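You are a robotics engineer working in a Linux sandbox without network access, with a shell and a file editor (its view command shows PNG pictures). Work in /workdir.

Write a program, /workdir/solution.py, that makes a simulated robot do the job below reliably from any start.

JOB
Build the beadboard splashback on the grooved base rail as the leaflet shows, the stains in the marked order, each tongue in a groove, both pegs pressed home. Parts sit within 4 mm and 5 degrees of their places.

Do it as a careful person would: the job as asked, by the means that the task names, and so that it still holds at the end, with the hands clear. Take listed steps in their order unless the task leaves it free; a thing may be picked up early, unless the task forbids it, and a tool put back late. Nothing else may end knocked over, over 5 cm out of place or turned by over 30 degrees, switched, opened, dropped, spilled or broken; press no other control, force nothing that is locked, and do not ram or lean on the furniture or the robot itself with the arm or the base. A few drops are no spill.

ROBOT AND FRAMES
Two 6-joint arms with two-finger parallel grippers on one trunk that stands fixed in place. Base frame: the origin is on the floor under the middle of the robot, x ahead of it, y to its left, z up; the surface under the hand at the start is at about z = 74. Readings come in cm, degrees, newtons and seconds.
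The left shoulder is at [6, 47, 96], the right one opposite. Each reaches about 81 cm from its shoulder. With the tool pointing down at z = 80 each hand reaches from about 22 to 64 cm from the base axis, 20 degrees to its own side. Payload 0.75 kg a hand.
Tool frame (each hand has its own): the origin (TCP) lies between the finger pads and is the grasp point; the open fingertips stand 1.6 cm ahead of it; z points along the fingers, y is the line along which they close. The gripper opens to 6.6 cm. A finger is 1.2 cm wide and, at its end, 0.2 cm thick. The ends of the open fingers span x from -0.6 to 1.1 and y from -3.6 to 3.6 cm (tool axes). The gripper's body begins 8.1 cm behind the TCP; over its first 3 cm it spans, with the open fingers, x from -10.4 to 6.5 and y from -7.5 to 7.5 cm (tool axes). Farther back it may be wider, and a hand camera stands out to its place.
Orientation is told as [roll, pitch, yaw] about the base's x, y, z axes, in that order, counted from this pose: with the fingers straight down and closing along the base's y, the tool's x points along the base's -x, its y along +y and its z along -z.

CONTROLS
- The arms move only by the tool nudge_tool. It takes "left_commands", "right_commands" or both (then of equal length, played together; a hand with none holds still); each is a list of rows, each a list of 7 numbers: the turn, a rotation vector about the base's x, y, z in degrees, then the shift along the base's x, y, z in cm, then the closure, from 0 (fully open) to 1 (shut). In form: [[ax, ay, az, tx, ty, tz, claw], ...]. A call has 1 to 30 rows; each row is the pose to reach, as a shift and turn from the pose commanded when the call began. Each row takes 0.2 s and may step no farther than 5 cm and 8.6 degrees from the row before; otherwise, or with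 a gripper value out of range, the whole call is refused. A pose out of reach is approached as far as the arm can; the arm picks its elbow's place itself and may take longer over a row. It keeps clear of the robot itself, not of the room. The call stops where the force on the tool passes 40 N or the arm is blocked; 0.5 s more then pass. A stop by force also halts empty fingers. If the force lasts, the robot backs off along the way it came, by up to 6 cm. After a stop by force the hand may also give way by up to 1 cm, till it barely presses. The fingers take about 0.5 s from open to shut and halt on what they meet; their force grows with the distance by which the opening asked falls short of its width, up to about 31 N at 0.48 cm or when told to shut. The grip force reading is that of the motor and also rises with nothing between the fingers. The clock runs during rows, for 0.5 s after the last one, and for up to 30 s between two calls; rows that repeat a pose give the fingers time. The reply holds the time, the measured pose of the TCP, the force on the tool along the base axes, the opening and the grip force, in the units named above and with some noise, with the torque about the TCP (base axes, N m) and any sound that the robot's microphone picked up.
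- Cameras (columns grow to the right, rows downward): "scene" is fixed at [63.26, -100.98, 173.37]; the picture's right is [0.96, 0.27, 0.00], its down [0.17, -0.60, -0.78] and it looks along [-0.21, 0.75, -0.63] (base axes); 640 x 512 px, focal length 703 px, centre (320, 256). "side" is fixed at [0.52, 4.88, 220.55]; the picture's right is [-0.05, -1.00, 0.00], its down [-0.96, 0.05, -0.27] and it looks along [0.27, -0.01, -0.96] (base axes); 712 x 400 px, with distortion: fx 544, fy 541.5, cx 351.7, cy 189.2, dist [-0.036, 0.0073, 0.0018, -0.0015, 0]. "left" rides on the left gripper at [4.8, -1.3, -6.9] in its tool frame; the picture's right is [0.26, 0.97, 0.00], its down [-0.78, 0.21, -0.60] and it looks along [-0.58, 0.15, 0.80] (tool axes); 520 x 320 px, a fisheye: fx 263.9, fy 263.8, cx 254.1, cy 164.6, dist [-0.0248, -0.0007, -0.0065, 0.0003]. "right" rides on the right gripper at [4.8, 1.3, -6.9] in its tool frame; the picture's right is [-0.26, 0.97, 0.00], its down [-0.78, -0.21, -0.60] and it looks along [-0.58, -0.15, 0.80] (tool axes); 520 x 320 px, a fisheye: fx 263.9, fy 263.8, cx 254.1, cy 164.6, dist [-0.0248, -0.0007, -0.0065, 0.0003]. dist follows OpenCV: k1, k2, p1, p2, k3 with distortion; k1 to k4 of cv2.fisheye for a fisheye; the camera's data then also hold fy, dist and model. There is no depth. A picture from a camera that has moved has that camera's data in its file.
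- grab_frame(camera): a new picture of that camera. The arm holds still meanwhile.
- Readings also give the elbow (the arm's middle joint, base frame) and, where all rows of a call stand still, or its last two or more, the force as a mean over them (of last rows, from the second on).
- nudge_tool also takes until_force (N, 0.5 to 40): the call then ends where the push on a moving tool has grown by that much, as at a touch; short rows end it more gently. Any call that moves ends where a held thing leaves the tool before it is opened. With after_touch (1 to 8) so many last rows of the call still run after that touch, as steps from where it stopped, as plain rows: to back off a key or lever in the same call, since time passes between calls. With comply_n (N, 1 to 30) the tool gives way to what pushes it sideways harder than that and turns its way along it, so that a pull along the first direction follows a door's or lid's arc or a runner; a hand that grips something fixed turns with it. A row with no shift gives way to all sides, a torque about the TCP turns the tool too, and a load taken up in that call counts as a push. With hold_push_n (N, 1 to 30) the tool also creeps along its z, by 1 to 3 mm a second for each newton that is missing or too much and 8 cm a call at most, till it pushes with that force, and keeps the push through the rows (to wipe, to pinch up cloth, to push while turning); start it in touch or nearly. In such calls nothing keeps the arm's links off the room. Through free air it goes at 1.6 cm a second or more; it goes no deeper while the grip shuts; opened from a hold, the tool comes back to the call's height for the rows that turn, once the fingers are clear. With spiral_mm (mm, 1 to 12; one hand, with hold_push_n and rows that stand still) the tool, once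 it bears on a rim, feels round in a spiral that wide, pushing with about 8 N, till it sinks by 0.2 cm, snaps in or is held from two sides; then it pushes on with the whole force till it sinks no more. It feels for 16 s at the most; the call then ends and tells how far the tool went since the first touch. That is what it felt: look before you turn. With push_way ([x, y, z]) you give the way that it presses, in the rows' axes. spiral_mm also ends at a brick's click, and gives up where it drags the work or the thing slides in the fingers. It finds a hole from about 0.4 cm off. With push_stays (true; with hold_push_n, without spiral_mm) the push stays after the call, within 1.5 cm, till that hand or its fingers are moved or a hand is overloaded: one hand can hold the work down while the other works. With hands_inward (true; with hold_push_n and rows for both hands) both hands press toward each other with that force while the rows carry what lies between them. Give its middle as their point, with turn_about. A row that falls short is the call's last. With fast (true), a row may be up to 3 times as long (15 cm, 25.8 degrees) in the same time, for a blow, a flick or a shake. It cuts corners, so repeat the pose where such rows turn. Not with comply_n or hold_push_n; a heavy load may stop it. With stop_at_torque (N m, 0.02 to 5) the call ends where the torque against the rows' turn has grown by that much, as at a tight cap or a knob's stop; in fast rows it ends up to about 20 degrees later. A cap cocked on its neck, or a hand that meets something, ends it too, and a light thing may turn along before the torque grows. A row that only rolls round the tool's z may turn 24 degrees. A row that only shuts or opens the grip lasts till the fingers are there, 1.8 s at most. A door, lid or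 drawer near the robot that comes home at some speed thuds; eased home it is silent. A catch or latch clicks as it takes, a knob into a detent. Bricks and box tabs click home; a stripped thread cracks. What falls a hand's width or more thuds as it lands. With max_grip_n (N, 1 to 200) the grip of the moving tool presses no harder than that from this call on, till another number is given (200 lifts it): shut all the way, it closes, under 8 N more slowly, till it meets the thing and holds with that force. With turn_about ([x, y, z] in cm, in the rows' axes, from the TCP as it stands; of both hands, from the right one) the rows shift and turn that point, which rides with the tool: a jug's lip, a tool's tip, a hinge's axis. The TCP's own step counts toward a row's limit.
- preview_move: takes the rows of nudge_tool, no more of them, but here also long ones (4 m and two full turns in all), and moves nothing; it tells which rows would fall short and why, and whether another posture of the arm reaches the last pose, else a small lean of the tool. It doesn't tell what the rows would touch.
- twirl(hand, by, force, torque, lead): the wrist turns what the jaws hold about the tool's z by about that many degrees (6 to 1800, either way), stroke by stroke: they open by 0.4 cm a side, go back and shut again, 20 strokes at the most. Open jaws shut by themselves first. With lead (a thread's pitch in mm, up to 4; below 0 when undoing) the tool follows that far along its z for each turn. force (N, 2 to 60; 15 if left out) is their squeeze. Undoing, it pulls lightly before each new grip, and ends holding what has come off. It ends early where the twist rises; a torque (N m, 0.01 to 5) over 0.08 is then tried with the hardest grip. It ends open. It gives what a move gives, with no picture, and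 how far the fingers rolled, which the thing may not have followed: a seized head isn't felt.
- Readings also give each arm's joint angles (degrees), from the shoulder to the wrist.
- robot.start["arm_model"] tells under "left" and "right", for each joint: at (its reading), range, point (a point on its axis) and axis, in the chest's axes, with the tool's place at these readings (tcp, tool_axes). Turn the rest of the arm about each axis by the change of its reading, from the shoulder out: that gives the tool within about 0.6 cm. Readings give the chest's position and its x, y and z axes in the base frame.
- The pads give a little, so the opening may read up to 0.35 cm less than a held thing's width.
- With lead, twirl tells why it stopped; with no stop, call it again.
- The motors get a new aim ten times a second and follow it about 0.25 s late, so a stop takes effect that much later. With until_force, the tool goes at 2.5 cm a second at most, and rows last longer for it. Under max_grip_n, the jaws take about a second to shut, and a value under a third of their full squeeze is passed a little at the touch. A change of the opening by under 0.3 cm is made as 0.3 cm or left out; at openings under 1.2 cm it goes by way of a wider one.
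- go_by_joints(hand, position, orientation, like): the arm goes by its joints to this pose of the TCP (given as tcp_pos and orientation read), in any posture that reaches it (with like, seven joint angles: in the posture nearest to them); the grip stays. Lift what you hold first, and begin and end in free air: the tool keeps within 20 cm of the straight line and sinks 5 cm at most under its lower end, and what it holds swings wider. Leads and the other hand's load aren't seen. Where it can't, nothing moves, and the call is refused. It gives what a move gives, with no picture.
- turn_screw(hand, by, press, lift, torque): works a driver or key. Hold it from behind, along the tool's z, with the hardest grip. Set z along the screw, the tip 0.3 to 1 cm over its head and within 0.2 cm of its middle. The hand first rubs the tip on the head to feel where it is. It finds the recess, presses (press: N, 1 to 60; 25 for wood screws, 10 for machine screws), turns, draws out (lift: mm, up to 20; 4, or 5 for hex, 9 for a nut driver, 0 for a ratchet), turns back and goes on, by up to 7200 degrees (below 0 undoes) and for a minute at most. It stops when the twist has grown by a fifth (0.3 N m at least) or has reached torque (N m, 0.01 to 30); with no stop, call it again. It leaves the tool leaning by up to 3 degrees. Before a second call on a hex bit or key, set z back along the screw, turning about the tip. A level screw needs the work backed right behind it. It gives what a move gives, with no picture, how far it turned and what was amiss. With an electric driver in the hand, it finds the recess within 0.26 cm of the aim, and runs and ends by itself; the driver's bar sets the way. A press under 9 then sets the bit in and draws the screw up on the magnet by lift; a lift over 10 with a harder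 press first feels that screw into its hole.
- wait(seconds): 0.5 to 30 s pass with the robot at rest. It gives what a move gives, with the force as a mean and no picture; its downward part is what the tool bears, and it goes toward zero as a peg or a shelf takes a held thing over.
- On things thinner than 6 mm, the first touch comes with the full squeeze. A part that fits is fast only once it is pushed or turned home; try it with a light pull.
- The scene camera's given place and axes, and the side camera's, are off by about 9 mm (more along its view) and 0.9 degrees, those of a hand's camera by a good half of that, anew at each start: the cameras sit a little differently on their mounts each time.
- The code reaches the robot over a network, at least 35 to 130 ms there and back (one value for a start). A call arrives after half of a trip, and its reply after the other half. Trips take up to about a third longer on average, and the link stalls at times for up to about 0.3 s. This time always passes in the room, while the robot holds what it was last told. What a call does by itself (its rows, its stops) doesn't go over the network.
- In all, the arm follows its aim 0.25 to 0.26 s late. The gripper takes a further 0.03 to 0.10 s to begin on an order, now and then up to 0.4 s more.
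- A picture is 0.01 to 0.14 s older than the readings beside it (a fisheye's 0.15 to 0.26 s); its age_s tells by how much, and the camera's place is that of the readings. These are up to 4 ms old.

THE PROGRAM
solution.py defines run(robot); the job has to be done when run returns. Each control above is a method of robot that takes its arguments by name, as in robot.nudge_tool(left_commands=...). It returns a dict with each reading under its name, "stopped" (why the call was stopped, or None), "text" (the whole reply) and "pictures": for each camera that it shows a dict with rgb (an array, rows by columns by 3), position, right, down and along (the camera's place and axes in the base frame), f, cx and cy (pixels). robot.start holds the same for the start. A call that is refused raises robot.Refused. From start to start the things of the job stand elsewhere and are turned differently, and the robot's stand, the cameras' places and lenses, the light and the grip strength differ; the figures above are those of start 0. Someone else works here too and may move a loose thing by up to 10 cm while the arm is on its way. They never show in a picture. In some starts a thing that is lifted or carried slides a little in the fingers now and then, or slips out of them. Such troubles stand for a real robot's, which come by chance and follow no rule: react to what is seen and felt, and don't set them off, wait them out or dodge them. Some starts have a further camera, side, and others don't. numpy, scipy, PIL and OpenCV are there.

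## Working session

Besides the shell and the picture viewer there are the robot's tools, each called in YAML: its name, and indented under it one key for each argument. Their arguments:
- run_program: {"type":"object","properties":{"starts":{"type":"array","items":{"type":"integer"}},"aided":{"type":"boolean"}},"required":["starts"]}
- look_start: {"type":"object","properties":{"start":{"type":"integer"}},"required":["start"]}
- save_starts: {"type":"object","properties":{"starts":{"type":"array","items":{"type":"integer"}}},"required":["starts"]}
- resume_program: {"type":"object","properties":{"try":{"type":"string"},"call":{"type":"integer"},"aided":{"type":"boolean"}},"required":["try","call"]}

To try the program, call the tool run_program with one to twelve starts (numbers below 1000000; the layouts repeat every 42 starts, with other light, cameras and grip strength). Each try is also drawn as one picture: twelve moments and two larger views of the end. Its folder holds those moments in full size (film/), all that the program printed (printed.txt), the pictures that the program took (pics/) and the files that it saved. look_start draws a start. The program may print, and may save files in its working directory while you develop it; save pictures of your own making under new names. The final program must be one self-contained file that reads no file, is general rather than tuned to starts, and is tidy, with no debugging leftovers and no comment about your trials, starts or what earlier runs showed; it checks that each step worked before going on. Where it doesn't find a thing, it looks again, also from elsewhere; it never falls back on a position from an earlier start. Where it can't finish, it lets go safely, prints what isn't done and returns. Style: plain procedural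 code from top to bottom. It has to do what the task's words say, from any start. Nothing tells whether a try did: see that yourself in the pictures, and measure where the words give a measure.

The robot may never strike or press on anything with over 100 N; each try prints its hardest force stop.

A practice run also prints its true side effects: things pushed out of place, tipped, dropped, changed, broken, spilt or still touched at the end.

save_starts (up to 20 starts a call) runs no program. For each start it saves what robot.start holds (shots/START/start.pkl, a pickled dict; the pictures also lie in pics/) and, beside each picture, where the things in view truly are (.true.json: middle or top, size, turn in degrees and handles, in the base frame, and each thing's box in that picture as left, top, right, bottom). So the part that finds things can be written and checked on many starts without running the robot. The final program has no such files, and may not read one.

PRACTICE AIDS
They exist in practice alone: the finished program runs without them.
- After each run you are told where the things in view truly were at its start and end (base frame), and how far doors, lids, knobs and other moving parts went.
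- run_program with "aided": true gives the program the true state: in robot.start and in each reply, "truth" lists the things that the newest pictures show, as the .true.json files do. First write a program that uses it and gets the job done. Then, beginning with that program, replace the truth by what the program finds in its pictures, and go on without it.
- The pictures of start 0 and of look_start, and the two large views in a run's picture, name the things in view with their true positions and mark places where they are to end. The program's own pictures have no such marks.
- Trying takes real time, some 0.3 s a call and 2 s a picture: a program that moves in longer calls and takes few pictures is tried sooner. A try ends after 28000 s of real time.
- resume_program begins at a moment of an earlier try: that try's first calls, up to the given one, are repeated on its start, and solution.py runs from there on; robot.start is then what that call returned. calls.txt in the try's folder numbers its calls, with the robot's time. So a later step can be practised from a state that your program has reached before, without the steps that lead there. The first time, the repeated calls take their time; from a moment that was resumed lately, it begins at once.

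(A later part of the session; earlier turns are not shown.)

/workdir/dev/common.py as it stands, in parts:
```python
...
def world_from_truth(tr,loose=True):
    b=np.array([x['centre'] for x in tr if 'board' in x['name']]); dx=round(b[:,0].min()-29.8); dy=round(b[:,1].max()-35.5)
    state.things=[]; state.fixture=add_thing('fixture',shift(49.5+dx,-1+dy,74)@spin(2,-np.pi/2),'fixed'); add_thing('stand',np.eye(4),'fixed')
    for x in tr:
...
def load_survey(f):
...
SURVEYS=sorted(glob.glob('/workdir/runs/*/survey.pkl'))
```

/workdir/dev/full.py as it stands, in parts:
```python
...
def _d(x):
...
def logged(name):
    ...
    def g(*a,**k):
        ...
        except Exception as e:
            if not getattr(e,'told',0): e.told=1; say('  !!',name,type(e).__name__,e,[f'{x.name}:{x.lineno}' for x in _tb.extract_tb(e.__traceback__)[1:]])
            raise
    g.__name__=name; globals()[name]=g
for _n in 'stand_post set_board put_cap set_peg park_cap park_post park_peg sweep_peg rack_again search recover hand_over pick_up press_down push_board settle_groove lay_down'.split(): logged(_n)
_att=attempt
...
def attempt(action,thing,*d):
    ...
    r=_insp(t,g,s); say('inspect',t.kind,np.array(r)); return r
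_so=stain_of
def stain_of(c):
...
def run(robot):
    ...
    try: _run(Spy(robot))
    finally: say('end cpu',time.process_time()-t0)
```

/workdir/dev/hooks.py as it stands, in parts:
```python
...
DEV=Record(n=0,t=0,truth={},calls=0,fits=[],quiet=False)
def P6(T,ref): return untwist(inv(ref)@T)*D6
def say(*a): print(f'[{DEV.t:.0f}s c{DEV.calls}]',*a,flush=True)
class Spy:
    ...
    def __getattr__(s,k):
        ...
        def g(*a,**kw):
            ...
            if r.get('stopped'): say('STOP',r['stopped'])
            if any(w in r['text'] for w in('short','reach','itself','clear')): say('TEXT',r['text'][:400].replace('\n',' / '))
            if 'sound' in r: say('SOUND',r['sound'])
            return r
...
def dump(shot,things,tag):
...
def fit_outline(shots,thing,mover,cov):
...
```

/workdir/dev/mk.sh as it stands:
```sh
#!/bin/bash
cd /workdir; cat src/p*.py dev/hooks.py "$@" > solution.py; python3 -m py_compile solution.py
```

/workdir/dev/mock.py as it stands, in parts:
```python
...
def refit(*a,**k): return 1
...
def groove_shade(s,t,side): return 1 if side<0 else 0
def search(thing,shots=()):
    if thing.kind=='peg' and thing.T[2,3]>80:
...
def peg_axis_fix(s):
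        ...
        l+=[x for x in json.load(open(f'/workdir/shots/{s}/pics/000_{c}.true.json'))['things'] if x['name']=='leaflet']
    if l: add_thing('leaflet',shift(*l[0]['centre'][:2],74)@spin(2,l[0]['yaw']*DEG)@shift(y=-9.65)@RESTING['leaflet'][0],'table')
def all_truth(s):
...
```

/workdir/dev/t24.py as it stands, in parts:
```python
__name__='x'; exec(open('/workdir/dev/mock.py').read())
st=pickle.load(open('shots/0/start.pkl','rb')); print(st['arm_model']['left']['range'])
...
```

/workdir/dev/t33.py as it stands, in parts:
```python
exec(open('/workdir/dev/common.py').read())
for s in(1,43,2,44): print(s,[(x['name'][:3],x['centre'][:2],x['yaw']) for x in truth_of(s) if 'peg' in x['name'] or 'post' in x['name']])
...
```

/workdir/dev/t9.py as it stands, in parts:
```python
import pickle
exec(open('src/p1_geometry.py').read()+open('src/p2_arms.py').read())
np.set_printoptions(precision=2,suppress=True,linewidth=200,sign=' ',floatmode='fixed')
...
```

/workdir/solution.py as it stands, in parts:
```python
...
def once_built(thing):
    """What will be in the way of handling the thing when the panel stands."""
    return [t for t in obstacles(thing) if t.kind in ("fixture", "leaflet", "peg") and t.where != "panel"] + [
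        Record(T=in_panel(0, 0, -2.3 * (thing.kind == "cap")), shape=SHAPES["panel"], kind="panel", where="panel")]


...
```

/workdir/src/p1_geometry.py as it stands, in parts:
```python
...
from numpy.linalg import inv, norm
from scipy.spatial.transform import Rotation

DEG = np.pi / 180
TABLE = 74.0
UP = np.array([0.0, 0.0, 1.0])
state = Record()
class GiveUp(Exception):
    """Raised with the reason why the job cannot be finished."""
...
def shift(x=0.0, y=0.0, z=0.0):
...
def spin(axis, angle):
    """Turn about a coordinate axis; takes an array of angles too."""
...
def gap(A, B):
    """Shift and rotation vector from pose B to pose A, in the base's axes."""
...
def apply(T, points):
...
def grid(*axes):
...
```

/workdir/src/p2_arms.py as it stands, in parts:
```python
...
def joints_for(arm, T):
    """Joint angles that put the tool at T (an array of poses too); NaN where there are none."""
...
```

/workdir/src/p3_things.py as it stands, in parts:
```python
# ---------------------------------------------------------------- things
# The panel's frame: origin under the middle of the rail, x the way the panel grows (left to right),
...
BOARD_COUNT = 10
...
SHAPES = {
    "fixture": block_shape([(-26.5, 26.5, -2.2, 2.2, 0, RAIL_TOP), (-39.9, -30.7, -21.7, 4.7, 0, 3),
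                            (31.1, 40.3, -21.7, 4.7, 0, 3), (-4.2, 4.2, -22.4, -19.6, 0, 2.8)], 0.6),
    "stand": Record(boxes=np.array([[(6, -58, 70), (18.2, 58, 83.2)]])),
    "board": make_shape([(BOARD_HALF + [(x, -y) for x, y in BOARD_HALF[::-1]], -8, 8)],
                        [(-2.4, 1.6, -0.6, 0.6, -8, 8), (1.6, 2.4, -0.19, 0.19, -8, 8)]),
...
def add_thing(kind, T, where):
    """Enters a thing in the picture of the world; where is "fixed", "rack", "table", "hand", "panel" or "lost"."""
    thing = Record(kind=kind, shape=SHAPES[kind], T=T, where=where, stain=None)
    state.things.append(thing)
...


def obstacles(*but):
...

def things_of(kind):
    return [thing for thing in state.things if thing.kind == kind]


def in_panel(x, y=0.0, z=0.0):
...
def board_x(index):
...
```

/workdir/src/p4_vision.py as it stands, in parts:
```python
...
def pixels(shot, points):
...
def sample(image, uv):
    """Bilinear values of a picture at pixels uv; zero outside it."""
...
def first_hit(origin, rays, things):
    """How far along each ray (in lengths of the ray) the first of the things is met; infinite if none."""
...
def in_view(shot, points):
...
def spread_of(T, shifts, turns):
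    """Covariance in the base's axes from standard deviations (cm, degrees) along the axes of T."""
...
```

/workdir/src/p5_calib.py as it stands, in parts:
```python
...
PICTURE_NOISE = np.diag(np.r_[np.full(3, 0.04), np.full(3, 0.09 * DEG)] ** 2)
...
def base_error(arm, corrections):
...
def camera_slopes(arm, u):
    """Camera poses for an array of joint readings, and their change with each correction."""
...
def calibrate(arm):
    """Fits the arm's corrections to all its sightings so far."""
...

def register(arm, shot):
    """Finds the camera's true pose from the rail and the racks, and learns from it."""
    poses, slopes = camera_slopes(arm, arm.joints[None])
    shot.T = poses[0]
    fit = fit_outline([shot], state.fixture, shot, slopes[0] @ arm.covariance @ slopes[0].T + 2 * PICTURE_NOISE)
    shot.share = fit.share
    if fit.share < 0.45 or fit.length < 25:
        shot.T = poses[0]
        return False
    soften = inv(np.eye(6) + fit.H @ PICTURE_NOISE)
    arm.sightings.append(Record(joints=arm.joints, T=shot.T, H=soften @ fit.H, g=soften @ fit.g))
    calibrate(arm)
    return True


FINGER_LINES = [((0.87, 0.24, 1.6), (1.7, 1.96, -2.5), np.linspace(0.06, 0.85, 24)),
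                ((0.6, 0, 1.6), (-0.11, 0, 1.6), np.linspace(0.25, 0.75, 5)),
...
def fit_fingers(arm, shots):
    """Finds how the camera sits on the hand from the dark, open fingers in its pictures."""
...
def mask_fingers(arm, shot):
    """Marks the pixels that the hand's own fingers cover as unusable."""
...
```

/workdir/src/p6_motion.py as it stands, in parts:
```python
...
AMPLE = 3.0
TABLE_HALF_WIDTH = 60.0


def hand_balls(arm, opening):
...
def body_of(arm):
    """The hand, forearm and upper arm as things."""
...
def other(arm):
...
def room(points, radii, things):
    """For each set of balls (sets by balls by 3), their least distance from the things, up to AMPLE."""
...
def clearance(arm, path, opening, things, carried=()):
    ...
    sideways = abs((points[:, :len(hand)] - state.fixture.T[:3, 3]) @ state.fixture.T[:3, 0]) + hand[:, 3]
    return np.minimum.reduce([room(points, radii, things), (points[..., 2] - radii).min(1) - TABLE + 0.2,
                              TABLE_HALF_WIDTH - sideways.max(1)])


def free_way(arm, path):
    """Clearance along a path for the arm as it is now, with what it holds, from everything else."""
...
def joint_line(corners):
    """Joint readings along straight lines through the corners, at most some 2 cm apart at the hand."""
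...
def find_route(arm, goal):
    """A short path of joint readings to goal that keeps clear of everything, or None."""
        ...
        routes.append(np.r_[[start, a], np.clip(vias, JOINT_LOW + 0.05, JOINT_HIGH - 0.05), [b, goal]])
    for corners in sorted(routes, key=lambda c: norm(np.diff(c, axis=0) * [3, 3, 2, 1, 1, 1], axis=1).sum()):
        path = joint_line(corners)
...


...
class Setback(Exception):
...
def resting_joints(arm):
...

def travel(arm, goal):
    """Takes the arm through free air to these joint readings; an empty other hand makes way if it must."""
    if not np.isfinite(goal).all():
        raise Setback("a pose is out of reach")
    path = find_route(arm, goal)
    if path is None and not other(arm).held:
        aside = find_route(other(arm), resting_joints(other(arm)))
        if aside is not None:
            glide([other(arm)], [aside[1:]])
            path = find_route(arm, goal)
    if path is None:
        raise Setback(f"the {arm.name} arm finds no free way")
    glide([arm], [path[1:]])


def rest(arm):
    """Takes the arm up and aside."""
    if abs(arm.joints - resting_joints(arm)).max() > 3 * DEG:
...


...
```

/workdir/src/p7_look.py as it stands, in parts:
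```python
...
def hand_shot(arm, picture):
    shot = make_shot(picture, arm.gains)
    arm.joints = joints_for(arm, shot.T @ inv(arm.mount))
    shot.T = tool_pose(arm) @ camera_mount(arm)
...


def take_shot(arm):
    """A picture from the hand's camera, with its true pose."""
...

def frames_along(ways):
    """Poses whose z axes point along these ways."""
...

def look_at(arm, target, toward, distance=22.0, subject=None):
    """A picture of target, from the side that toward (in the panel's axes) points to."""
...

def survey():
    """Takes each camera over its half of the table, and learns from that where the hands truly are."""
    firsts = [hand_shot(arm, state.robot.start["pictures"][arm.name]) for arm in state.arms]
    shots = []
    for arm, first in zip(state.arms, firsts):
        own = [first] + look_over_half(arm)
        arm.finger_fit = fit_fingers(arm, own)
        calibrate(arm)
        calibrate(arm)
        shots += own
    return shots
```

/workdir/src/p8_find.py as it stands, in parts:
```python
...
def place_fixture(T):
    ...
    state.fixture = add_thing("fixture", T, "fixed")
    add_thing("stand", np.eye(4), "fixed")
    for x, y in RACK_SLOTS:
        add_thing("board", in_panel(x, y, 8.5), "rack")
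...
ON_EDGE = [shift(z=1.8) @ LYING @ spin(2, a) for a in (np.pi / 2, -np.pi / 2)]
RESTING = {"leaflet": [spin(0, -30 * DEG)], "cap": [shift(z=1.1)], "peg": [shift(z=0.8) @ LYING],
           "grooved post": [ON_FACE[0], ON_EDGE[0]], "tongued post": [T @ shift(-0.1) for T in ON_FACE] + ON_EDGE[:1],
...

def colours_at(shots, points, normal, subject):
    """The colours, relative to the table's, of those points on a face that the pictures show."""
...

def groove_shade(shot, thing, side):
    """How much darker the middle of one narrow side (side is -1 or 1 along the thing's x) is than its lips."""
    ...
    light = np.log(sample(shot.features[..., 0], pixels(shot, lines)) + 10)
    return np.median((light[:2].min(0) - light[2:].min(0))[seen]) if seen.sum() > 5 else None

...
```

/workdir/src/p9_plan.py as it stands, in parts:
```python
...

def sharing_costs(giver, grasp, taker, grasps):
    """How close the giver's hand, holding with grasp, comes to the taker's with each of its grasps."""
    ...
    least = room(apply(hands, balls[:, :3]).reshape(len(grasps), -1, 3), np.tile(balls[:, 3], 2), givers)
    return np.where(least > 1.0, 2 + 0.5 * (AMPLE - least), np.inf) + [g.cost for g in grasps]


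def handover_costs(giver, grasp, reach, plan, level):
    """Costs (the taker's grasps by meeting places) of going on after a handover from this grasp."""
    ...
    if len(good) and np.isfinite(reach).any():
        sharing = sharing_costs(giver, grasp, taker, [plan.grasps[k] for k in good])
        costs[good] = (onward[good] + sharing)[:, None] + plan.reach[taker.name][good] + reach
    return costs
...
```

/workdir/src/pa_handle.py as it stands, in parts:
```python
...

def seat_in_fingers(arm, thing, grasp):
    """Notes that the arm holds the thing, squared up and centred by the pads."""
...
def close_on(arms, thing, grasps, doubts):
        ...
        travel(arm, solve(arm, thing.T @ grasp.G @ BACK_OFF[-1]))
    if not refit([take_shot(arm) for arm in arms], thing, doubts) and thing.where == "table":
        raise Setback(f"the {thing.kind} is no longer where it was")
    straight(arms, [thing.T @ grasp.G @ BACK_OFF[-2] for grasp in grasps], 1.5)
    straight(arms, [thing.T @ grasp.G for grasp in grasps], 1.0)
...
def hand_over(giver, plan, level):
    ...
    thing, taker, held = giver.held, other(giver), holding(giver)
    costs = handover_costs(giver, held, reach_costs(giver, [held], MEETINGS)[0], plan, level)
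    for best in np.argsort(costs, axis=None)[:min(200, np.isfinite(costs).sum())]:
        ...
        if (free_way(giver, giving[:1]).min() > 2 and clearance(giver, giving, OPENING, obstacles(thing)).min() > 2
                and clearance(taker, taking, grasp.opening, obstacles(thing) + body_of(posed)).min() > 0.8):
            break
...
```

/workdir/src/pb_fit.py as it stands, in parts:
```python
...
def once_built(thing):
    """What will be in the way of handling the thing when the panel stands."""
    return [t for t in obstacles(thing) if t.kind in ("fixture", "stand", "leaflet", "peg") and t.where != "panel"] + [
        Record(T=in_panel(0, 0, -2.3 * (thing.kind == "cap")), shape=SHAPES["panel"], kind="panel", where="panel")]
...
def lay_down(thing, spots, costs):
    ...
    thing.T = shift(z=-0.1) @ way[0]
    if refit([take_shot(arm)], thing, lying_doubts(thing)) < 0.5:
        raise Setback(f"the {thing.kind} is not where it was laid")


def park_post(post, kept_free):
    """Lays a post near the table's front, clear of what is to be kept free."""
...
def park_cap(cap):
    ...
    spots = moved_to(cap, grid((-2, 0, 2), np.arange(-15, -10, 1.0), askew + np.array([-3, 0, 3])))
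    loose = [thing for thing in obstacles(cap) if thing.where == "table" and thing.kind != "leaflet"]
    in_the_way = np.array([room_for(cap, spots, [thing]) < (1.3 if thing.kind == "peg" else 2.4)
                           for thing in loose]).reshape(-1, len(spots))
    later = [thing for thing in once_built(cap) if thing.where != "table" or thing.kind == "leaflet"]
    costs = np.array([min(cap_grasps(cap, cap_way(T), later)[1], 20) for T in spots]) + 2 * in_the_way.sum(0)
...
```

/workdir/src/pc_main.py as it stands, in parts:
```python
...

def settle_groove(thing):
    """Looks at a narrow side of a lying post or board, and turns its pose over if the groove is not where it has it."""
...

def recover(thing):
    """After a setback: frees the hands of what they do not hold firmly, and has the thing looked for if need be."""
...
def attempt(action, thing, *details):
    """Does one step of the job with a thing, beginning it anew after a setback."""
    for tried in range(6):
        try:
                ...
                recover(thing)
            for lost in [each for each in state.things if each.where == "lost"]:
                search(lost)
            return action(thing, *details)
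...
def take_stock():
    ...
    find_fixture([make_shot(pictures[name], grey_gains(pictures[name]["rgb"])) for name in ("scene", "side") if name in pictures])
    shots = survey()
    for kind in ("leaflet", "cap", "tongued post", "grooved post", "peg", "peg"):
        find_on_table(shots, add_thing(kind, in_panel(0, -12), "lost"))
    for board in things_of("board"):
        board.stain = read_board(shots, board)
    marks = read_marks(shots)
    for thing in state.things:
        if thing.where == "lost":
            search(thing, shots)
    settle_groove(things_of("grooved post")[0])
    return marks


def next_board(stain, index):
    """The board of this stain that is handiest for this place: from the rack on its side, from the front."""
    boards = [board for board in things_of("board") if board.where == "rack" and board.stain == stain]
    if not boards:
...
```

View /workdir/v/m.png

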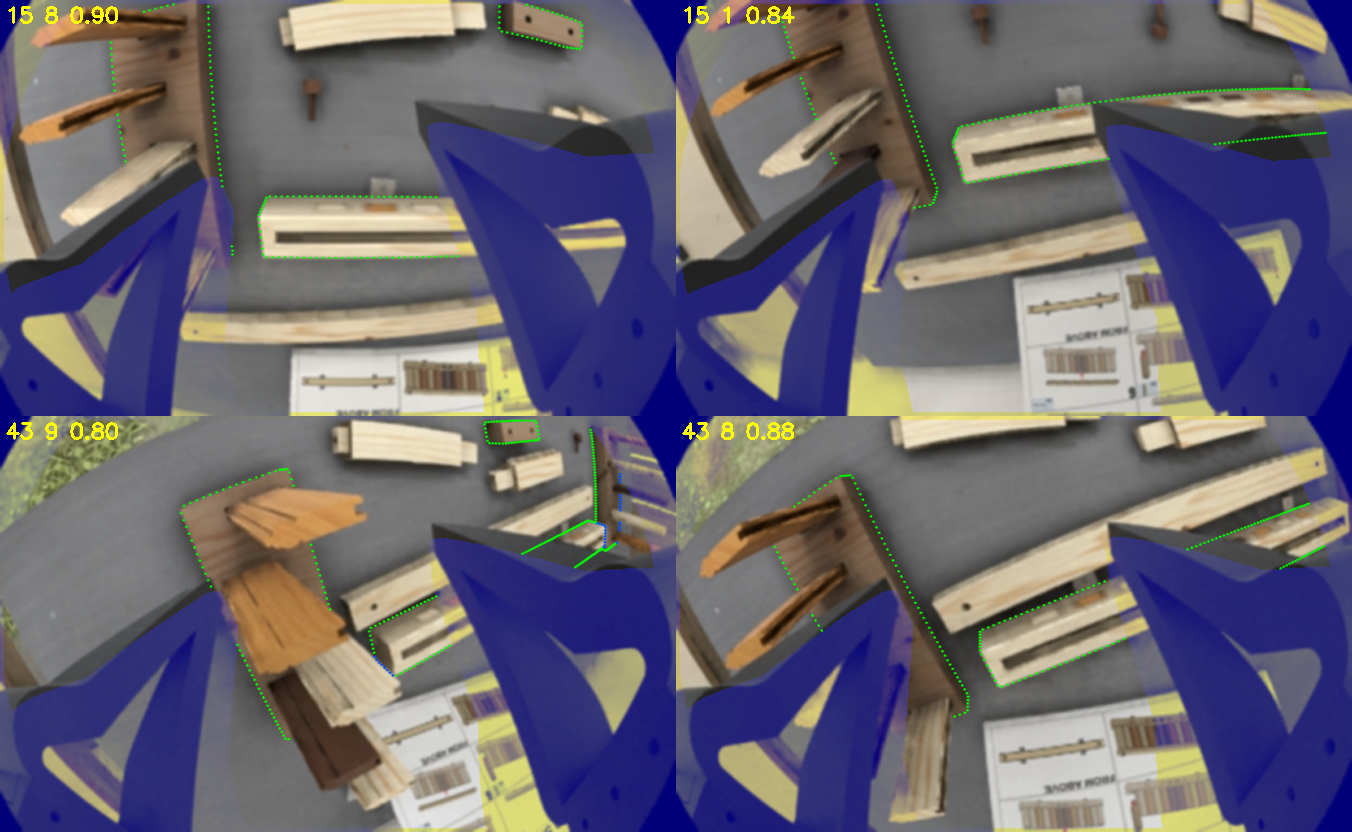

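```bash
cd /workdir; cat > dev/ed.py <<'E'
def sub(p,old,new):
    p='/workdir/'+p; s=open(p).read(); assert s.count(old)==1,(p,s.count(old),old[:60]); open(p,'w').write(s.replace(old,new))
def span(p,a,b,new):
    p='/workdir/'+p; s=open(p).read(); i=s.index(a); j=s.index(b,i+1) if b else len(s); open(p,'w').write(s[:i]+new+s[j:])
E
python3 - <<'E'
import sys; sys.path.insert(0,'dev')
from ed import *
sub('src/p3_things.py','''    "stand": Record(boxes=np.array([[(6, -58, 70), (18.2, 58, 83.2)]])),\n''','')
sub('src/p8_find.py','''    add_thing("stand", np.eye(4), "fixed")\n''','')
sub('src/pb_fit.py','"fixture", "stand", "leaflet"','"fixture", "leaflet"')
sub('dev/common.py',"; add_thing('stand',np.eye(4),'fixed')",'')
sub('src/p6_motion.py','TABLE_HALF_WIDTH = 60.0\n','TABLE_HALF_WIDTH = 60.0\nROBOT_STAND = Record(boxes=np.array([[(-20, -58, 70), (18.2, 58, 83.2)]]))\n')
sub('src/p6_motion.py','''    return np.minimum.reduce([room(points, radii, things), (points''','''    stand = Record(T=base_error(arm, arm.corrections), shape=ROBOT_STAND)
    return np.minimum.reduce([room(points, radii, [*things, stand]), (points''')
sub('src/p1_geometry.py','from scipy.spatial','from scipy.optimize import linear_sum_assignment\nfrom scipy.spatial')
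span('src/p5_calib.py','def register(','FINGER_LINES','''def register(arm, shot):
    """Finds the camera's true pose from the rail and the racks, and learns from it."""
    poses, slopes = camera_slopes(arm, shot.joints[None])
    shot.T = poses[0]
    fit = fit_outline([shot], state.fixture, shot, slopes[0] @ arm.covariance @ slopes[0].T + 2 * PICTURE_NOISE)
    arm.sightings = [sighting for sighting in arm.sightings if sighting.joints is not shot.joints]
    if fit.share < 0.45 or fit.length < 25:
        shot.T = poses[0]
        return
    soften = inv(np.eye(6) + fit.H @ PICTURE_NOISE)
    arm.sightings.append(Record(joints=shot.joints, T=shot.T, H=soften @ fit.H, g=soften @ fit.g))
    calibrate(arm)


''')
sub('src/p7_look.py','''    arm.joints = joints_for(arm, shot.T @ inv(arm.mount))''','''    arm.joints = shot.joints = joints_for(arm, shot.T @ inv(arm.mount))''')
span('src/p7_look.py','def take_shot(','def frames_along','''def is_gone(shot, thing):
    """Whether the picture shows bare table where the thing should lie."""
    box = thing.shape.boxes[0]
    points = apply(thing.T, box.mean(0) + 0.8 * np.linspace(-0.5, 0.5, 9)[:, None] * (box[1] - box[0]) * (np.ptp(box, axis=0) > 5))
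    eye = shot.T[:3, 3]
    seen = in_view(shot, points) & (first_hit(eye, points - eye, obstacles(thing)) > 1) & (norm(points - eye, axis=1) < 40)
    solid = sample(cv2.dilate(shot.solid, np.ones((7, 7), np.uint8)), pixels(shot, points))
    return (solid[seen] < 0.2).sum() > 2


def take_shot(arm):
    """A picture from the hand's camera, with its true pose; things that it shows to have been moved are noted."""
    time.sleep(0.3)
    shot = hand_shot(arm, state.robot.grab_frame(camera=arm.name)["pictures"][arm.name])
    for thing in state.things:
        thing.doubted |= thing.where == "table" and is_gone(shot, thing)
    return shot


''')
sub('src/p3_things.py','stain=None)','doubted=False)')
span('src/p7_look.py','def survey(',None,'''def survey():
    """Takes each camera over its half of the table, and learns from that where the hands truly are."""
    firsts = [hand_shot(arm, state.robot.start["pictures"][arm.name]) for arm in state.arms]
    shots = []
    for arm, first in zip(state.arms, firsts):
        own = [first] + look_over_half(arm)
        if len(arm.sightings) < 3:
            raise GiveUp(f"the {arm.name} camera does not find the rail")
        arm.finger_fit = fit_fingers(arm, own)
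        calibrate(arm)
        for shot in own:
            mask_fingers(arm, shot)
            register(arm, shot)
        shots += own
    return shots


''')
span('src/p8_find.py','def colours_at(','def groove_shade','''def best_view(shots, faces, subject):
    """The picture that shows one of the faces (points and normal) largest: pixels a square cm, picture, points seen."""
    views = []
    for shot in shots:
        eye = shot.T[:3, 3]
        for points, normal in faces:
            seen = in_view(shot, points) & (first_hit(eye, points - eye, obstacles(subject)) > 0.995)
            sizes = shot.lens["f"] ** 2 * ((eye - points) @ normal) / norm(eye - points, axis=1) ** 3
            views.append((sizes.mean() * seen.mean() ** 3, shot, points[seen]))
    return max(views, key=lambda view: view[0])


def clear_view(shots, faces, subject, toward):
    """A picture that shows one of the faces well, and the points seen; takes further pictures where there is none."""
    target = faces[0][0].mean(0)
    for aside in (0, -0.6, 0.6, None):
        size, shot, points = best_view(shots, faces, subject)
        if size > 12:
            return shot, points
        if aside is not None:
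            shots.append(look_at(nearer_arm(target), target, np.add(toward, (aside, 0, 0)), 24, subject))
    raise GiveUp("a stain cannot be seen")


def colour_at(shot, points):
    """Brightness, red to green and green to blue, as logarithms."""
    red, green, blue = np.log(np.median(sample(shot.rgb, pixels(shot, points)), 0) / shot.level + 0.02)
    return np.array([green, red - green, green - blue])


STAINS = {"bare": (0.65, 0.09, 0.18), "honey": (0.27, 0.35, 0.59), "walnut": (-0.4, 0.33, 0.25)}


def mark_colour(shots, index):
    """The colour of a mark on the rail's front, in the light in which the rail's own wood looks bare."""
    patch = apply(in_panel(board_x(index)), grid((-2.3, -0.6, -0.1, 0.4, 2.1), [-2.25], (2.2, 2.5, 2.8)))
    shot, points = clear_view(shots, [(patch, -state.fixture.T[:3, 1])], None, (0, -1, 0.9))
    on_mark = norm(points - patch.mean(0), axis=1) < 1
    return colour_at(shot, points[on_mark]) - colour_at(shot, points[~on_mark]) + STAINS["bare"]


def board_colour(shots, board):
    faces = [(apply(board.T, grid((-1.5, -0.2, 1), [0.6 * side], np.linspace(3.5, 7, 5))), side * board.T[:3, 1]) for side in (-1, 1)]
    return colour_at(*clear_view(shots, faces, board, (0, -0.6, 1)))


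def match_stains(shots):
    """Gives each board the stain that it has, and returns the stains that the marks ask for, from left to right."""
    boards, stains = things_of("board"), np.array(list(STAINS.values()))
    wanted, offered = (norm((np.array(colours)[:, None] - stains) * (weight, 1.5, 1.2), axis=2) ** 2 for colours, weight in (
        ([mark_colour(shots, index) for index in range(BOARD_COUNT)], 0.5), ([board_colour(shots, b) for b in boards], 0.25)))
    unlike = wanted[:, None] + offered[None]
    marks = []
    for mark, board in zip(*linear_sum_assignment(unlike.min(2))):
        boards[board].stain = list(STAINS)[unlike[mark, board].argmin()]
        marks.append(boards[board].stain)
    return marks


''')
sub('src/p7_look.py','def look_at(','''def nearer_arm(point):
    return state.arms[int(point[1] < 0)]


def look_at(''')
s=open('dev/hooks.py').read()
s=s.replace("def say(*a): print(f'[{DEV.t:.0f}s c{DEV.calls}]',*a,flush=True)","_LOG=open('log.txt','w')\ndef say(*a): print(f'[{DEV.t:.0f}s c{DEV.calls}]',*a,flush=True,file=_LOG)")
s=s.replace("say('TEXT',r['text'][:400].replace('\\n',' / '))","say('TEXT',[l for l in r['text'].split('\\n') if ' ' in l.split(':')[0] and not l.startswith(('left_','right_','chest'))])")
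open('dev/hooks.py','w').write(s)
E
cat > dev/t34.py <<'E'
exec(open('/workdir/dev/common.py').read())
for f in SURVEYS:
    d,shots=load_survey(f); shots=shots[:14]; o=[]
    def look_at(*a): o.append('LOOK'); return shots[0]
    state.arms=[0,1]
    try: m=match_stains(shots); o+=[''.join(x[0] for x in m),''.join(b.stain[0] for b in things_of('board'))]
    except GiveUp: pass
    t=add_thing('leaflet',in_panel(0,-12),'lost')
    for place,score in likely_places(table_map(shots),'leaflet',2):
        t.T=place@RESTING['leaflet'][0]; T0=t.T; fit=fit_outline(nearest_shots(shots,t),t,t,spread_of(place,(.25,.25,.03),(.2,.2,1.2)))
        o.append(f'{score:.2f} {fit.share:.2f} {gap(t.T,T0)[[0,1,5]]*[1,1,57]}')
    print(f[14:25],*o)
E
python3 dev/t34.py
```

```text
020_start15 bhbhwwhbhb hbwbhhhbwb 0.76 0.54 [ 0.56 -0.01 -0.22] 0.66 0.35 [ 0.55  0.11 -0.21]
020_start2/ bhbhwwhbhb hbwbhhhbwb 0.86 0.56 [ 0.63  0.26 -0.29] 0.71 0.41 [ 0.68  0.13 -0.21]
020_start20 bhbhwwhbhb hbwbhhhbwb 0.74 0.58 [ 0.02 -0.88 -0.5 ] 0.65 0.39 [ 0.34 -0.12 -0.57]
020_start25 bhbhwwhbhb hbwbhhhbwb 0.79 0.59 [ 0.49 -0.32 -1.11] 0.70 0.51 [ 0.77 -0.48  1.82]
020_start30 bhbhwwhbhb hbwbhhhbwb 0.82 0.52 [0.66 0.27 0.03] 0.69 0.39 [0.66 0.08 0.06]
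020_start41 LOOK LOOK LOOK 0.74 0.45 [ 0.59 -0.24  0.46] 0.67 0.40 [0.49 0.01 0.51]
020_start43 bhbhwwhbhb hbwbhhhbwb 0.73 0.59 [ 0.72  0.61 -1.49] 0.64 0.39 [ 0.63 -0.07 -1.22]
020_start52 bhbhwwhbhb hbwbhhhbwb 0.75 0.47 [ 0.7  -0.28 -0.86] 0.70 0.59 [ 1.12 -0.16  1.79]
020_start59 LOOK LOOK LOOK 0.87 0.44 [ 0.3  -0.18 -0.3 ] 0.70 0.26 [ 0.4   0.03 -0.31]
020_start8/ bhbhwwhbhb hbwbhhhbwb 0.85 0.49 [ 0.66 -0.29  0.55] 0.70 0.35 [ 0.64 -0.02  0.46]
```

```bash
cd /workdir; python3 - <<'E'
import sys; sys.path.insert(0,'dev')
from ed import *
sub('src/p3_things.py','doubted=False)','stain=None)')
sub('src/p7_look.py','''        thing.doubted |= thing.where == "table" and is_gone(shot, thing)
''','''        if thing.where == "table" and is_gone(shot, thing):
            thing.where = "lost"
''')
sub('src/p7_look.py','are noted."""','count as lost."""')
sub('src/p3_things.py','def things_of(','''def lost_things():
    return [thing for thing in state.things if thing.where == "lost"]


def things_of(''')
span('src/p6_motion.py','''    for corners in sorted(routes''','# ------','''    tight = None
    for corners in sorted(routes, key=lambda c: norm(np.diff(c, axis=0) * [3, 3, 2, 1, 1, 1], axis=1).sum()):
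        path = joint_line(corners)
        steps = np.arange(len(path))
        ample, least = (np.minimum(most, np.minimum(ends[0] + growth * steps, ends[1] + growth * steps[::-1]) - 0.3)
                        for most, growth in ((2.2, 0.2), (1.0, 0.05)))
        need = least if tight is None else ample
        if (free_way(arm, path[::5]) >= need[::5]).all():
            free = free_way(arm, path)
            if (free >= ample).all():
                return path
            if tight is None and (free >= least).all():
                tight = path
    return tight


''')
span('src/p6_motion.py','def travel(','def rest(','''def travel(arm, goal):
    """Takes the arm through free air to these joint readings; if need be, empty hands go up and aside first."""
    if not np.isfinite(goal).all():
        raise Setback("a pose is out of reach")
    path = find_route(arm, goal)
    for mover in (other(arm), arm):
        if path is None and not (mover.held and mover is not arm):
            aside = find_route(mover, resting_joints(mover))
            if aside is not None:
                glide([mover], [aside[1:]])
                path = find_route(arm, goal)
    if path is None:
        raise Setback(f"the {arm.name} arm finds no free way")
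    glide([arm], [path[1:]])


''')
sub('src/p9_plan.py','def sharing_costs(giver, grasp, taker, grasps):','def sharing_costs(giver, grasp, taker, grasps, margin):')
sub('src/p9_plan.py','np.where(least > 1.0, 2 + 0.5 * (AMPLE - least), np.inf)','np.where(least > margin, 2 + 0.5 * (AMPLE - least) + 6 * np.maximum(0, 1 - least), np.inf)')
sub('src/p9_plan.py','def handover_costs(giver, grasp, reach, plan, level):','def handover_costs(giver, grasp, reach, plan, level, margin=1.0):')
sub('src/p9_plan.py','[plan.grasps[k] for k in good])\n','[plan.grasps[k] for k in good], margin)\n')
sub('src/pa_handle.py','MEETINGS)[0], plan, level)','MEETINGS)[0], plan, level, 0.2)')
sub('src/pa_handle.py','body_of(posed)).min() > 0.8','body_of(posed)).min() > 0.3')
sub('src/pa_handle.py','''    if not refit([take_shot(arm) for arm in arms], thing, doubts) and thing.where == "table":
        raise Setback(f"the {thing.kind} is no longer where it was")
''','''    confirm([take_shot(arm) for arm in arms], thing, doubts)
''')
sub('src/pa_handle.py','def seat_in_fingers(','''def confirm(shots, thing, doubts):
    """Fits the thing to the pictures once more; it is a setback if it, or anything else, has left its place on the table."""
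    if thing.where != "lost" and not refit(shots, thing, doubts) and thing.where == "table":
        thing.where = "lost"
    if lost_things() and thing.where != "hand":
        raise Setback(f"the {lost_things()[0].kind} is no longer where it was")


def seat_in_fingers(''')
sub('src/pb_fit.py','''    if refit([take_shot(arm)], thing, lying_doubts(thing)) < 0.5:
        raise Setback(f"the {thing.kind} is not where it was laid")
''','''    if refit([take_shot(arm)], thing, lying_doubts(thing)) < 0.5:
        thing.where = "lost"
    if thing.where == "lost":
        search(thing)
''')
span('src/pc_main.py','def settle_groove(','def recover(','''def look_closely(thing, toward):
    """A close picture of a lying thing from the side that toward (in the base's axes) points to."""
    shot = look_at(nearer_arm(thing.T[:3, 3]), thing.T[:3, 3], state.fixture.T[:3, :3].T @ toward, 18, thing)
    confirm([shot], thing, lying_doubts(thing))
    return shot


def settle_groove(thing):
    """Looks for the groove in the narrow sides of a lying post or board, turns its pose to suit, and tells if it saw one."""
    front = -np.sign(thing.T[:3, 0] @ (1, 0, -2))
    for side in (front, -front):
        seen = groove_shade(look_closely(thing, side * thing.T[:3, 0] + 1.1 * UP), thing, side) > 0.15
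        if seen:
            break
    thing.T = thing.T @ spin(2, np.pi * (side > 0))
    return seen


def settle_tongue(post):
    """Turns the pose of the lying tongued post so that the tongue is on the side where pictures from above show it."""
    along = post.T[:3, 2]
    turn_to_fit([look_closely(post, UP + slant * along) for slant in (-0.5, 0.1)], post, lying_doubts(post)[0])


def search(thing):
    """Finds a lost thing: around where it was last seen, else all over the table."""
    last = thing.T[:3, 3] * (1, 1, 0) + TABLE * UP
    arm = nearer_arm(last)
    rest(other(arm))
    shots = [look_at(arm, last, toward, 30) for toward in ((-0.6, -0.3, 1), (0.6, -0.3, 1), (0, 0.3, 1))]
    if not find_on_table(shots, thing) and not find_on_table(shots + look_over_table(), thing):
        raise Setback(f"the {thing.kind} is nowhere to be seen")
    if thing.kind in ("grooved post", "board"):
        settle_groove(thing)
    if thing.kind == "tongued post":
        settle_tongue(thing)


''')
sub('src/pc_main.py','''            for lost in [each for each in state.things if each.where == "lost"]:
''','''            for lost in lost_things():
''')
sub('src/pc_main.py','for tried in range(6):','for tried in range(8):')
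span('src/pc_main.py','    shots = survey()','def next_board','''    shots = survey()
    for place, score in likely_places(table_map(shots), "leaflet", 1):
        add_thing("leaflet", place @ spin(0, -30 * DEG), "fixed")
    for kind in ("cap", "grooved post", "grooved post", "peg", "peg"):
        find_on_table(shots, add_thing(kind, in_panel(0, -12), "lost"))
    marks = match_stains(shots)
    posts = sorted(things_of("grooved post"), key=lambda post: post.T[1, 3])
    tongued = next((mate for post, mate in zip(posts, posts[::-1]) if attempt(settle_groove, post)), None)
    if tongued is None:
        raise GiveUp("neither post shows a groove")
    tongued.kind, tongued.shape = "tongued post", SHAPES["tongued post"]
    attempt(settle_tongue, tongued)
    return marks


''')
sub('src/pa_handle.py','def confirm(','''def turn_to_fit(shots, post, doubt):
    """Fits the tongued post with its tongue on either side, keeps the better, and tells whether that is the other side."""
    fits = []
    for T in (post.T, post.T @ shift(0.2) @ spin(2, np.pi)):
        post.T = T
        fits.append((fit_outline(shots, post, post, doubt).share, post.T))
    turned = fits[1][0] > fits[0][0]
    post.T = fits[int(turned)][1]
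    return turned


def confirm(''')
sub('src/p8_find.py','if seen.sum() > 5 else None','if seen.sum() > 5 else 0.0')
sub('src/p8_find.py','''RESTING = {"leaflet": [spin(0, -30 * DEG)], "cap"''','''RESTING = {"cap"''')
sub('src/pb_fit.py','t.kind in ("fixture", "leaflet", "peg") and t.where != "panel"','t.where == "fixed" or (t.kind, t.where) == ("peg", "table")')
sub('src/pb_fit.py','''if thing.where == "table" and thing.kind != "leaflet"]''','''if thing.where == "table"]''')
sub('src/pb_fit.py','''if thing.where != "table" or thing.kind == "leaflet"]''','''if thing.where != "table"]''')
sub('dev/mock.py',"@RESTING['leaflet'][0],'table')","@spin(0,-30*DEG),'fixed')")
sub('dev/mock.py',"def search(thing,shots=()):","def search(thing):")
s=open('dev/full.py').read()
i=s.index('_so=stain_of'); j=s.index('_gs=')
s=s[:i]+'''_ttf=turn_to_fit
def turn_to_fit(*a): r=_ttf(*a); say('turned',r); return r
_ig=is_gone
def is_gone(s,t):
    r=_ig(s,t)
    if r: say('GONE',_d(t),dump(s,[t],'gone'))
    return r
_fot=find_on_table
def find_on_table(s,t):
    q=DEV.quiet; DEV.quiet=True; r=_fot(s,t); DEV.quiet=q; say('find',_d(t),r,[dump(x,[t],'found') for x in nearest_shots(s,t,1)]); return r
'''+s[j:]
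s=s.replace("e.told=1;","e.told=1; DEV.bad=getattr(DEV,'bad',[])+[f'{DEV.t:.0f}s {e}'];").replace("finally: say('end cpu',time.process_time()-t0)","finally: say('end cpu',time.process_time()-t0); print(str(getattr(DEV,'bad',[]))[:500])").replace('settle_groove lay_down','settle_groove settle_tongue lay_down')
open('dev/full.py','w').write(s)
E
cat dev/t24.py; dev/mk.sh dev/full.py
```

```text
__name__='x'; exec(open('/workdir/dev/mock.py').read())
st=pickle.load(open('shots/0/start.pkl','rb')); print(st['arm_model']['left']['range'])
fake_world(2); cap=things_of('cap')[0]; cap.T=in_panel(0,-12,1.1); way=cap_way(cap.T); arm=state.arms[0]
for x in (21,24.5):
  for g in grasps_at((-x,0,0),1,3.6,[-50,-45,-40,-30,30,40,45,50],.5,spare=1.8):
    u=solve(arm,way@g.G)
    if np.isfinite(u).all(): print(x,g.G[:3,2],g.G[:3,0],(u[[0,-2]]/DEG).round().tolist(),clearance(arm,u[:1],5.4,[cap]),clearance(arm,u,3.6,once_built(cap)).min())
```

run_program:
  starts: [0,3]
  aided: true

```text
start 0: the program ran to its end; ended at 1298 s after 521 calls; force stops 1, the hardest at 40 N; side effects: bead peg l is still touched; picture: runs/021_start0/film.png
truly, at the start (base frame, cm): bare pine board middle [46.6, 33.1, 82.5], turned -90.0 degrees; honey pine board middle [29.8, -35.5, 82.5], turned -90.0 degrees; bare pine board middle [52.2, -35.5, 82.5], turned -90.0 degrees; honey pine board middle [29.8, 35.5, 82.5], turned -90.0 degrees; walnut pine board middle [41.0, 35.5, 82.5], turned -90.0 degrees; walnut pine board middle [46.6, -37.9, 82.5], turned -90.0 degrees; honey pine board middle [35.4, -37.9, 82.5], turned -90.0 degrees; bare pine board middle [35.4, 33.1, 82.5], turned -90.0 degrees; honey pine board middle [52.2, 35.5, 82.5], turned -90.0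 degrees; bare pine board middle [41.0, -35.5, 82.5], turned -90.0 degrees; tongued post middle [29.9, 18.7, 75.3], turned 170.0 degrees; grooved post middle [29.2, -17.0, 75.3], turned -4.0 degrees; cap rail middle [37.5, -1.0, 75.1], turned -90.0 degrees; locking peg middle [45.2, 6.7, 74.8], turned -68.0 degrees; locking peg middle [43.6, -13.2, 74.8], turned 171.0 degrees; leaflet middle [74.0, -3.1, 87.3], turned -110.0 degrees
truly, at the end (base frame, cm): bare pine board middle [49.5, 9.9, 84.6], turned -90.0 degrees; honey pine board middle [49.5, 5.5, 84.6], turned -90.0 degrees; bare pine board middle [49.5, -20.9, 84.6], turned -90.0 degrees; honey pine board middle [49.5, 14.3, 84.6], turned -90.0 degrees; walnut pine board middle [49.5, 1.1, 84.6], turned -90.0 degrees; walnut pine board middle [49.5, -3.3, 84.6], turned -90.0 degrees; honey pine board middle [49.5, -7.7, 84.6], turned -90.0 degrees; bare pine board middle [49.5, 18.7, 84.6], turned -90.0 degrees; honey pine board middle [49.5, -16.5, 84.6], turned -90.0 degrees; bare pine board middle [49.5, -12.1, 84.6], turned -90.0 degrees; tongued post middle [49.5, 22.7, 83.8], turned -90.0 degrees; grooved post middle [49.5, -24.9, 83.8], turned -90.0 degrees; cap rail middle [49.5, -0.9, 92.7], turned -90.0 degrees; locking peg middle [42.1, 35.5, 112.3], turned -86.0 degrees; locking peg middle [25.0, -9.3, 74.8], turned 117.0 degrees
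Not done: left peg, right peg (a pose is out of reach).
['96s the fingers missed the peg', '752s the arm did not get where it was sent', '1241s the arm did not get where it was sent', '1279s the peg misses its hole', '1285s a pose is out of reach', '1286s a pose is out of reach', '1287s a pose is out of reach', '1288s a pose is out of reach', '1288s a pose is out of reach', '1289s a pose is out of reach']

start 3: the program ran to its end; ended at 969 s after 433 calls; force stops 0; side effects: none; picture: runs/021_start3/film.png
truly, at the start (base frame, cm): bare pine board middle [46.6, 33.1, 82.5], turned -90.0 degrees; honey pine board middle [29.8, -35.5, 82.5], turned -90.0 degrees; bare pine board middle [52.2, -35.5, 82.5], turned -90.0 degrees; honey pine board middle [29.8, 35.5, 82.5], turned -90.0 degrees; walnut pine board middle [41.0, 35.5, 82.5], turned -90.0 degrees; walnut pine board middle [46.6, -37.9, 82.5], turned -90.0 degrees; honey pine board middle [35.4, -37.9, 82.5], turned -90.0 degrees; bare pine board middle [35.4, 33.1, 82.5], turned -90.0 degrees; honey pine board middle [52.2, 35.5, 82.5], turned -90.0 degrees; bare pine board middle [41.0, -35.5, 82.5], turned -90.0 degrees; tongued post middle [28.9, 17.2, 75.3], turned 169.0 degrees; grooved post middle [28.5, -18.0, 75.3], turned 6.0 degrees; cap rail middle [36.9, 0.2, 75.1], turned -88.0 degrees; locking peg middle [43.7, -3.7, 74.8], turned 0.0 degrees; locking peg middle [56.9, 4.5, 74.8], turned -141.0 degrees
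truly, at the end (base frame, cm): bare pine board middle [49.5, 9.9, 84.6], turned -90.0 degrees; honey pine board middle [29.8, -35.5, 82.5], turned -90.0 degrees; bare pine board middle [52.2, -35.5, 82.5], turned -90.0 degrees; honey pine board middle [49.5, 14.3, 84.6], turned -90.0 degrees; walnut pine board middle [41.0, 35.5, 82.5], turned -90.0 degrees; walnut pine board middle [46.6, -37.9, 82.5], turned -90.0 degrees; honey pine board middle [35.4, -37.9, 82.5], turned -90.0 degrees; bare pine board middle [49.5, 18.7, 84.6], turned -90.0 degrees; honey pine board middle [52.2, 35.5, 82.5], turned -90.0 degrees; bare pine board middle [41.0, -35.5, 82.5], turned -90.0 degrees; tongued post middle [49.5, 22.7, 83.8], turned -90.0 degrees; grooved post middle [28.5, -18.0, 75.3], turned 6.0 degrees; cap rail middle [36.9, 0.2, 75.1], turned -88.0 degrees; locking peg middle [31.4, -9.0, 74.8], turned -152.0 degrees; locking peg middle [31.5, 7.1, 74.8], turned -33.0 degrees
Not done: board 4, board 5, board 6, board 7, board 8, board 9, board 10, right post, cap, left peg, right peg (the board is nowhere to be seen).
['406s the board slipped out of the fingers', '493s no grasp brings the board to its place', '588s the board is nowhere to be seen', '664s the board is nowhere to be seen', '735s the board is nowhere to be seen', '807s the board is nowhere to be seen', '888s the board is nowhere to be seen', '963s the board is nowhere to be seen']
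```

```bash
cd /workdir; grep -v "saved" runs/021_start0/log.txt | cut -c1-250 | awk '/^\[(8|9)[0-9]s|^\[1[0-9][0-9]s|^\[7[45][0-9]s|^\[1[12][0-9][0-9]s/' | head -80
```

```text
[80s c35] > pick_up left peg@[-7.7 -4.3  0.8] .
[88s c38] fit peg table [14] 0.68 L41 [-0.12 -0.   -0.13 -0.61 -1.44  0.24]
[96s c43]   !! pick_up Setback the fingers missed the peg ['pick_up:1439', 'close_on:1411']
[96s c43] > recover peg@[-7.6 -4.4  0.8]
[106s c47] > search peg@[-7.6 -4.4  0.8]
[118s c53] find peg@[-8.2 -4.1  0.8] True [15]
[118s c53] > park_peg peg@[-8.2 -4.1  0.8]
[118s c53] > lay_down peg@[-8.2 -4.1  0.8] . .
[118s c53] > pick_up left peg@[-8.2 -4.1  0.8] .
[136s c57] fit peg table [16] 0.63 L41 [-0.07 -0.   -0.12 -0.55  0.08  0.08]
[157s c67] fit peg table [17] 0.65 L41 [-0.17 -0.   -0.43  0.41  6.45 -0.15]
[157s c67] > park_peg peg@[12.1 -5.9  0.8]
[157s c67] > lay_down peg@[12.1 -5.9  0.8] . .
[165s c68] > pick_up right peg@[12.1 -5.9  0.8] .
[171s c70] fit peg table [18] 0.50 L46 [-0.09 -0.    0.07 -0.09  1.23  0.17]
[171s c70] fit peg table [19] 0.52 L46 [-0.09 -0.    0.07 -0.07  1.12  0.18]
[192s c80] fit peg table [20] 0.60 L46 [ 0.3  -0.   -0.57  0.65  1.39  0.6 ]
[192s c80] > stand_post tongued post@[-19.7 -19.4   1.4] -1
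[192s c80] > pick_up right tongued post@[-19.7 -19.4   1.4] .
[198s c82] fit tongued post table [21] 0.74 L103 [ 0.05 -0.01  0.15 -0.    0.22 -0.01]
[752s c313] STOP stopped in row 5 (right hand): the force on the tool passed its limit at 40 N (the readings are from after the stop); the commanded pose is now the measured one
[752s c313]   !! set_board Setback the arm did not get where it was sent ['set_board:1631', 'look_at:951', 'travel:838', 'glide:817', 'send:797']
[752s c313] > recover board/honey@[ 6.7  0.  10.6]
[1103s c440] fit grooved post hand [90] 1.00 L18 [-0.03  0.05 -0.07 -0.26 -0.68  0.32]
[1128s c450] fit grooved post hand [91, 92] 0.86 L119 [ 0.05  0.08 -0.07  0.64  0.21  0.41]
[1140s c457] fit grooved post hand [93] 0.92 L27 [ 0.06  0.    0.02 -0.   -0.63  0.01]
[1144s c460] fit grooved post panel [94] 0.93 L52 [-0.03  0.03  0.02 -0.19 -0.04 -0.  ]
[1144s c460] inspect grooved post [0.04 0.02 0.19]
[1144s c460] > put_cap cap@[ -0.  -12.    1.1]
[1156s c462] > pick_up left+right cap@[ -0.  -12.    1.1] .
[1165s c466] fit cap table [95, 96] 1.00 L231 [ 0.04 -0.02  0.01 -0.    0.03 -0.01]
[1179s c474] fit cap hand [97, 98] 0.92 L87 [ 0.05  0.14  0.08 -0.08  0.11 -0.36]
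[1197s c484] fit cap panel [99, 100] 0.82 L273 [-0.08  0.07 -0.   -1.85 -0.01 -0.02]
[1197s c484] inspect cap [ 0.11 -0.    1.85]
[1197s c484] > set_peg peg@[ -8.2 -19.8   0.8]
[1202s c485] > pick_up left peg@[ -8.2 -19.8   0.8] .
[1208s c487] fit peg table [101] 0.54 L44 [ 0.07  0.    0.09 -1.07 -3.49  0.27]
[1208s c487] fit peg table [102] 0.54 L44 [ 0.07  0.    0.09 -1.01 -3.66  0.32]
[1230s c496] fit peg hand [103, 104] 0.64 L15 [-0.01  0.08 -0.04 -0.31  0.01 -0.02]
[1241s c499] STOP stopped in row 3 (left hand): it sank and bears again, or is held from two sides; the commanded pose is now the measured one
[1241s c499]   !! set_peg Setback the arm did not get where it was sent ['set_peg:1738', 'start_peg:1724', 'send:797']
[1241s c499] > recover peg@[-24.   -0.6  20.9]
[1247s c501] > set_peg peg@[-23.9  -0.6  20.9]
[1253s c505] fit peg hand [105, 106] 0.32 L13 [-0.01  0.16 -0.21  0.27  0.03 -0.01]
[1253s c505] fit peg hand [107, 108] 0.64 L14 [-0.02  0.41 -0.07 -2.52 -0.02 -0.04]
[1276s c511] fit peg hand [109, 110] 0.51 L8 [-0.01  0.06 -0.05  0.06  0.01 -0.01]
[1276s c511] fit peg hand [111, 112] 0.51 L8 [-0.01  0.25  0.06 -0.46  0.03 -0.01]
[1276s c511] fit peg hand [113, 114] 0.62 L8 [-0.01  0.67  0.32  0.19  0.02 -0.01]
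[1279s c512]   !! set_peg Setback the peg misses its hole ['set_peg:1738', 'start_peg:1729']
[1279s c512] > recover peg@[-24.1  -0.7  22.7]
[1285s c514] > set_peg peg@[-24.1  -0.6  22.7]
[1285s c514]   !! set_peg Setback a pose is out of reach ['set_peg:1738', 'start_peg:1717', 'carry_to:1502', 'travel:828']
[1285s c514] > recover peg@[-24.1  -0.6  22.7]
[1286s c515] > set_peg peg@[-24.1  -0.6  22.8]
[1286s c515]   !! set_peg Setback a pose is out of reach ['set_peg:1738', 'start_peg:1717', 'carry_to:1502', 'travel:828']
[1286s c515] > recover peg@[-24.1  -0.6  22.8]
[1287s c516] > set_peg peg@[-24.1  -0.6  22.8]
[1287s c516]   !! set_peg Setback a pose is out of reach ['set_peg:1738', 'start_peg:1717', 'carry_to:1502', 'travel:828']
[1287s c516] > recover peg@[-24.1  -0.6  22.8]
[1288s c517] > set_peg peg@[-24.1  -0.6  22.8]
[1288s c517]   !! set_peg Setback a pose is out of reach ['set_peg:1738', 'start_peg:1717', 'carry_to:1502', 'travel:828']
[1288s c517] > recover peg@[-24.1  -0.6  22.8]
[1288s c518] > set_peg peg@[-24.1  -0.6  22.8]
[1288s c518]   !! set_peg Setback a pose is out of reach ['set_peg:1738', 'start_peg:1717', 'carry_to:1502', 'travel:828']
[1288s c518] > recover peg@[-24.1  -0.6  22.8]
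[1289s c519] > set_peg peg@[-24.1  -0.6  22.8]
[1289s c519]   !! set_peg Setback a pose is out of reach ['set_peg:1738', 'start_peg:1717', 'carry_to:1502', 'travel:828']
[1298s c521] end cpu 93.186770658
```

```bash
cd /workdir; grep -v "saved" runs/021_start3/log.txt | cut -c1-250 | awk '/^\[(39|4[0-9]|5[0-9])[0-9]s/' | head -30
```

```text
[392s c173] > pick_up right board/honey@[ 34.5 -19.7   8.5] .
[399s c176] fit board rack [45] 0.80 L53 [ 0.05 -0.06 -0.   -0.5   0.07  0.3 ]
[406s c180] STOP stopped in row 5 (right hand): the held thing left the tool; the commanded pose is now the measured one
[406s c180]   !! pick_up Setback the board slipped out of the fingers ['pick_up:1440', 'straight:856', 'glide:817', 'send:795']
[406s c180] > recover board/honey@[ 34.5 -19.7  13.1]
[413s c183] > search board/honey@[ 34.5 -19.7  13.1]
[425s c189] find board/honey@[ 30.7 -26.1   0.6] False [46]
[479s c215] find board/honey@[-0.  39.6  0.6] True [47]
[479s c215] > settle_groove board/honey@[-0.  39.6  0.6]
[490s c218] fit board table [48] 0.59 L35 [-0.39  0.   -0.03 -0.   -0.26 -0.  ]
[490s c218] fit board table [49] 0.55 L36 [-0.45  0.   -0.15 -0.    0.02 -0.  ]
[490s c218] groove 1.0 -0.011493444 50
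[493s c220] fit board table [51] 0.13 L38 [ 0.09 -0.   -0.01 -0.   -0.29  0.  ]
[493s c220] fit board table [52] 0.46 L38 [ 0.66 -0.    0.01  0.    0.44  0.  ]
[493s c220] groove -1.0 0.030017614 53
[493s c220] > set_board board/honey@[ 0.  39.3  0.6] 3
[493s c220]   !! set_board Setback no grasp brings the board to its place ['set_board:1627', 'fetch:1486', 'choose_pick:1331']
[493s c220] > recover board/honey@[ 0.  39.3  0.6]
[519s c224] > search board/honey@[ 0.  39.3  0.6]
[532s c230] find board/honey@[ 0.  39.3  0.6] False [54]
[588s c257] find board/honey@[32.2 16.4  0.6] False [55]
[588s c257]   !! search Setback the board is nowhere to be seen ['search:1911']
[588s c257] > recover board/honey@[32.2 16.4  0.6]
[595s c260] > search board/honey@[32.2 16.4  0.6]
```

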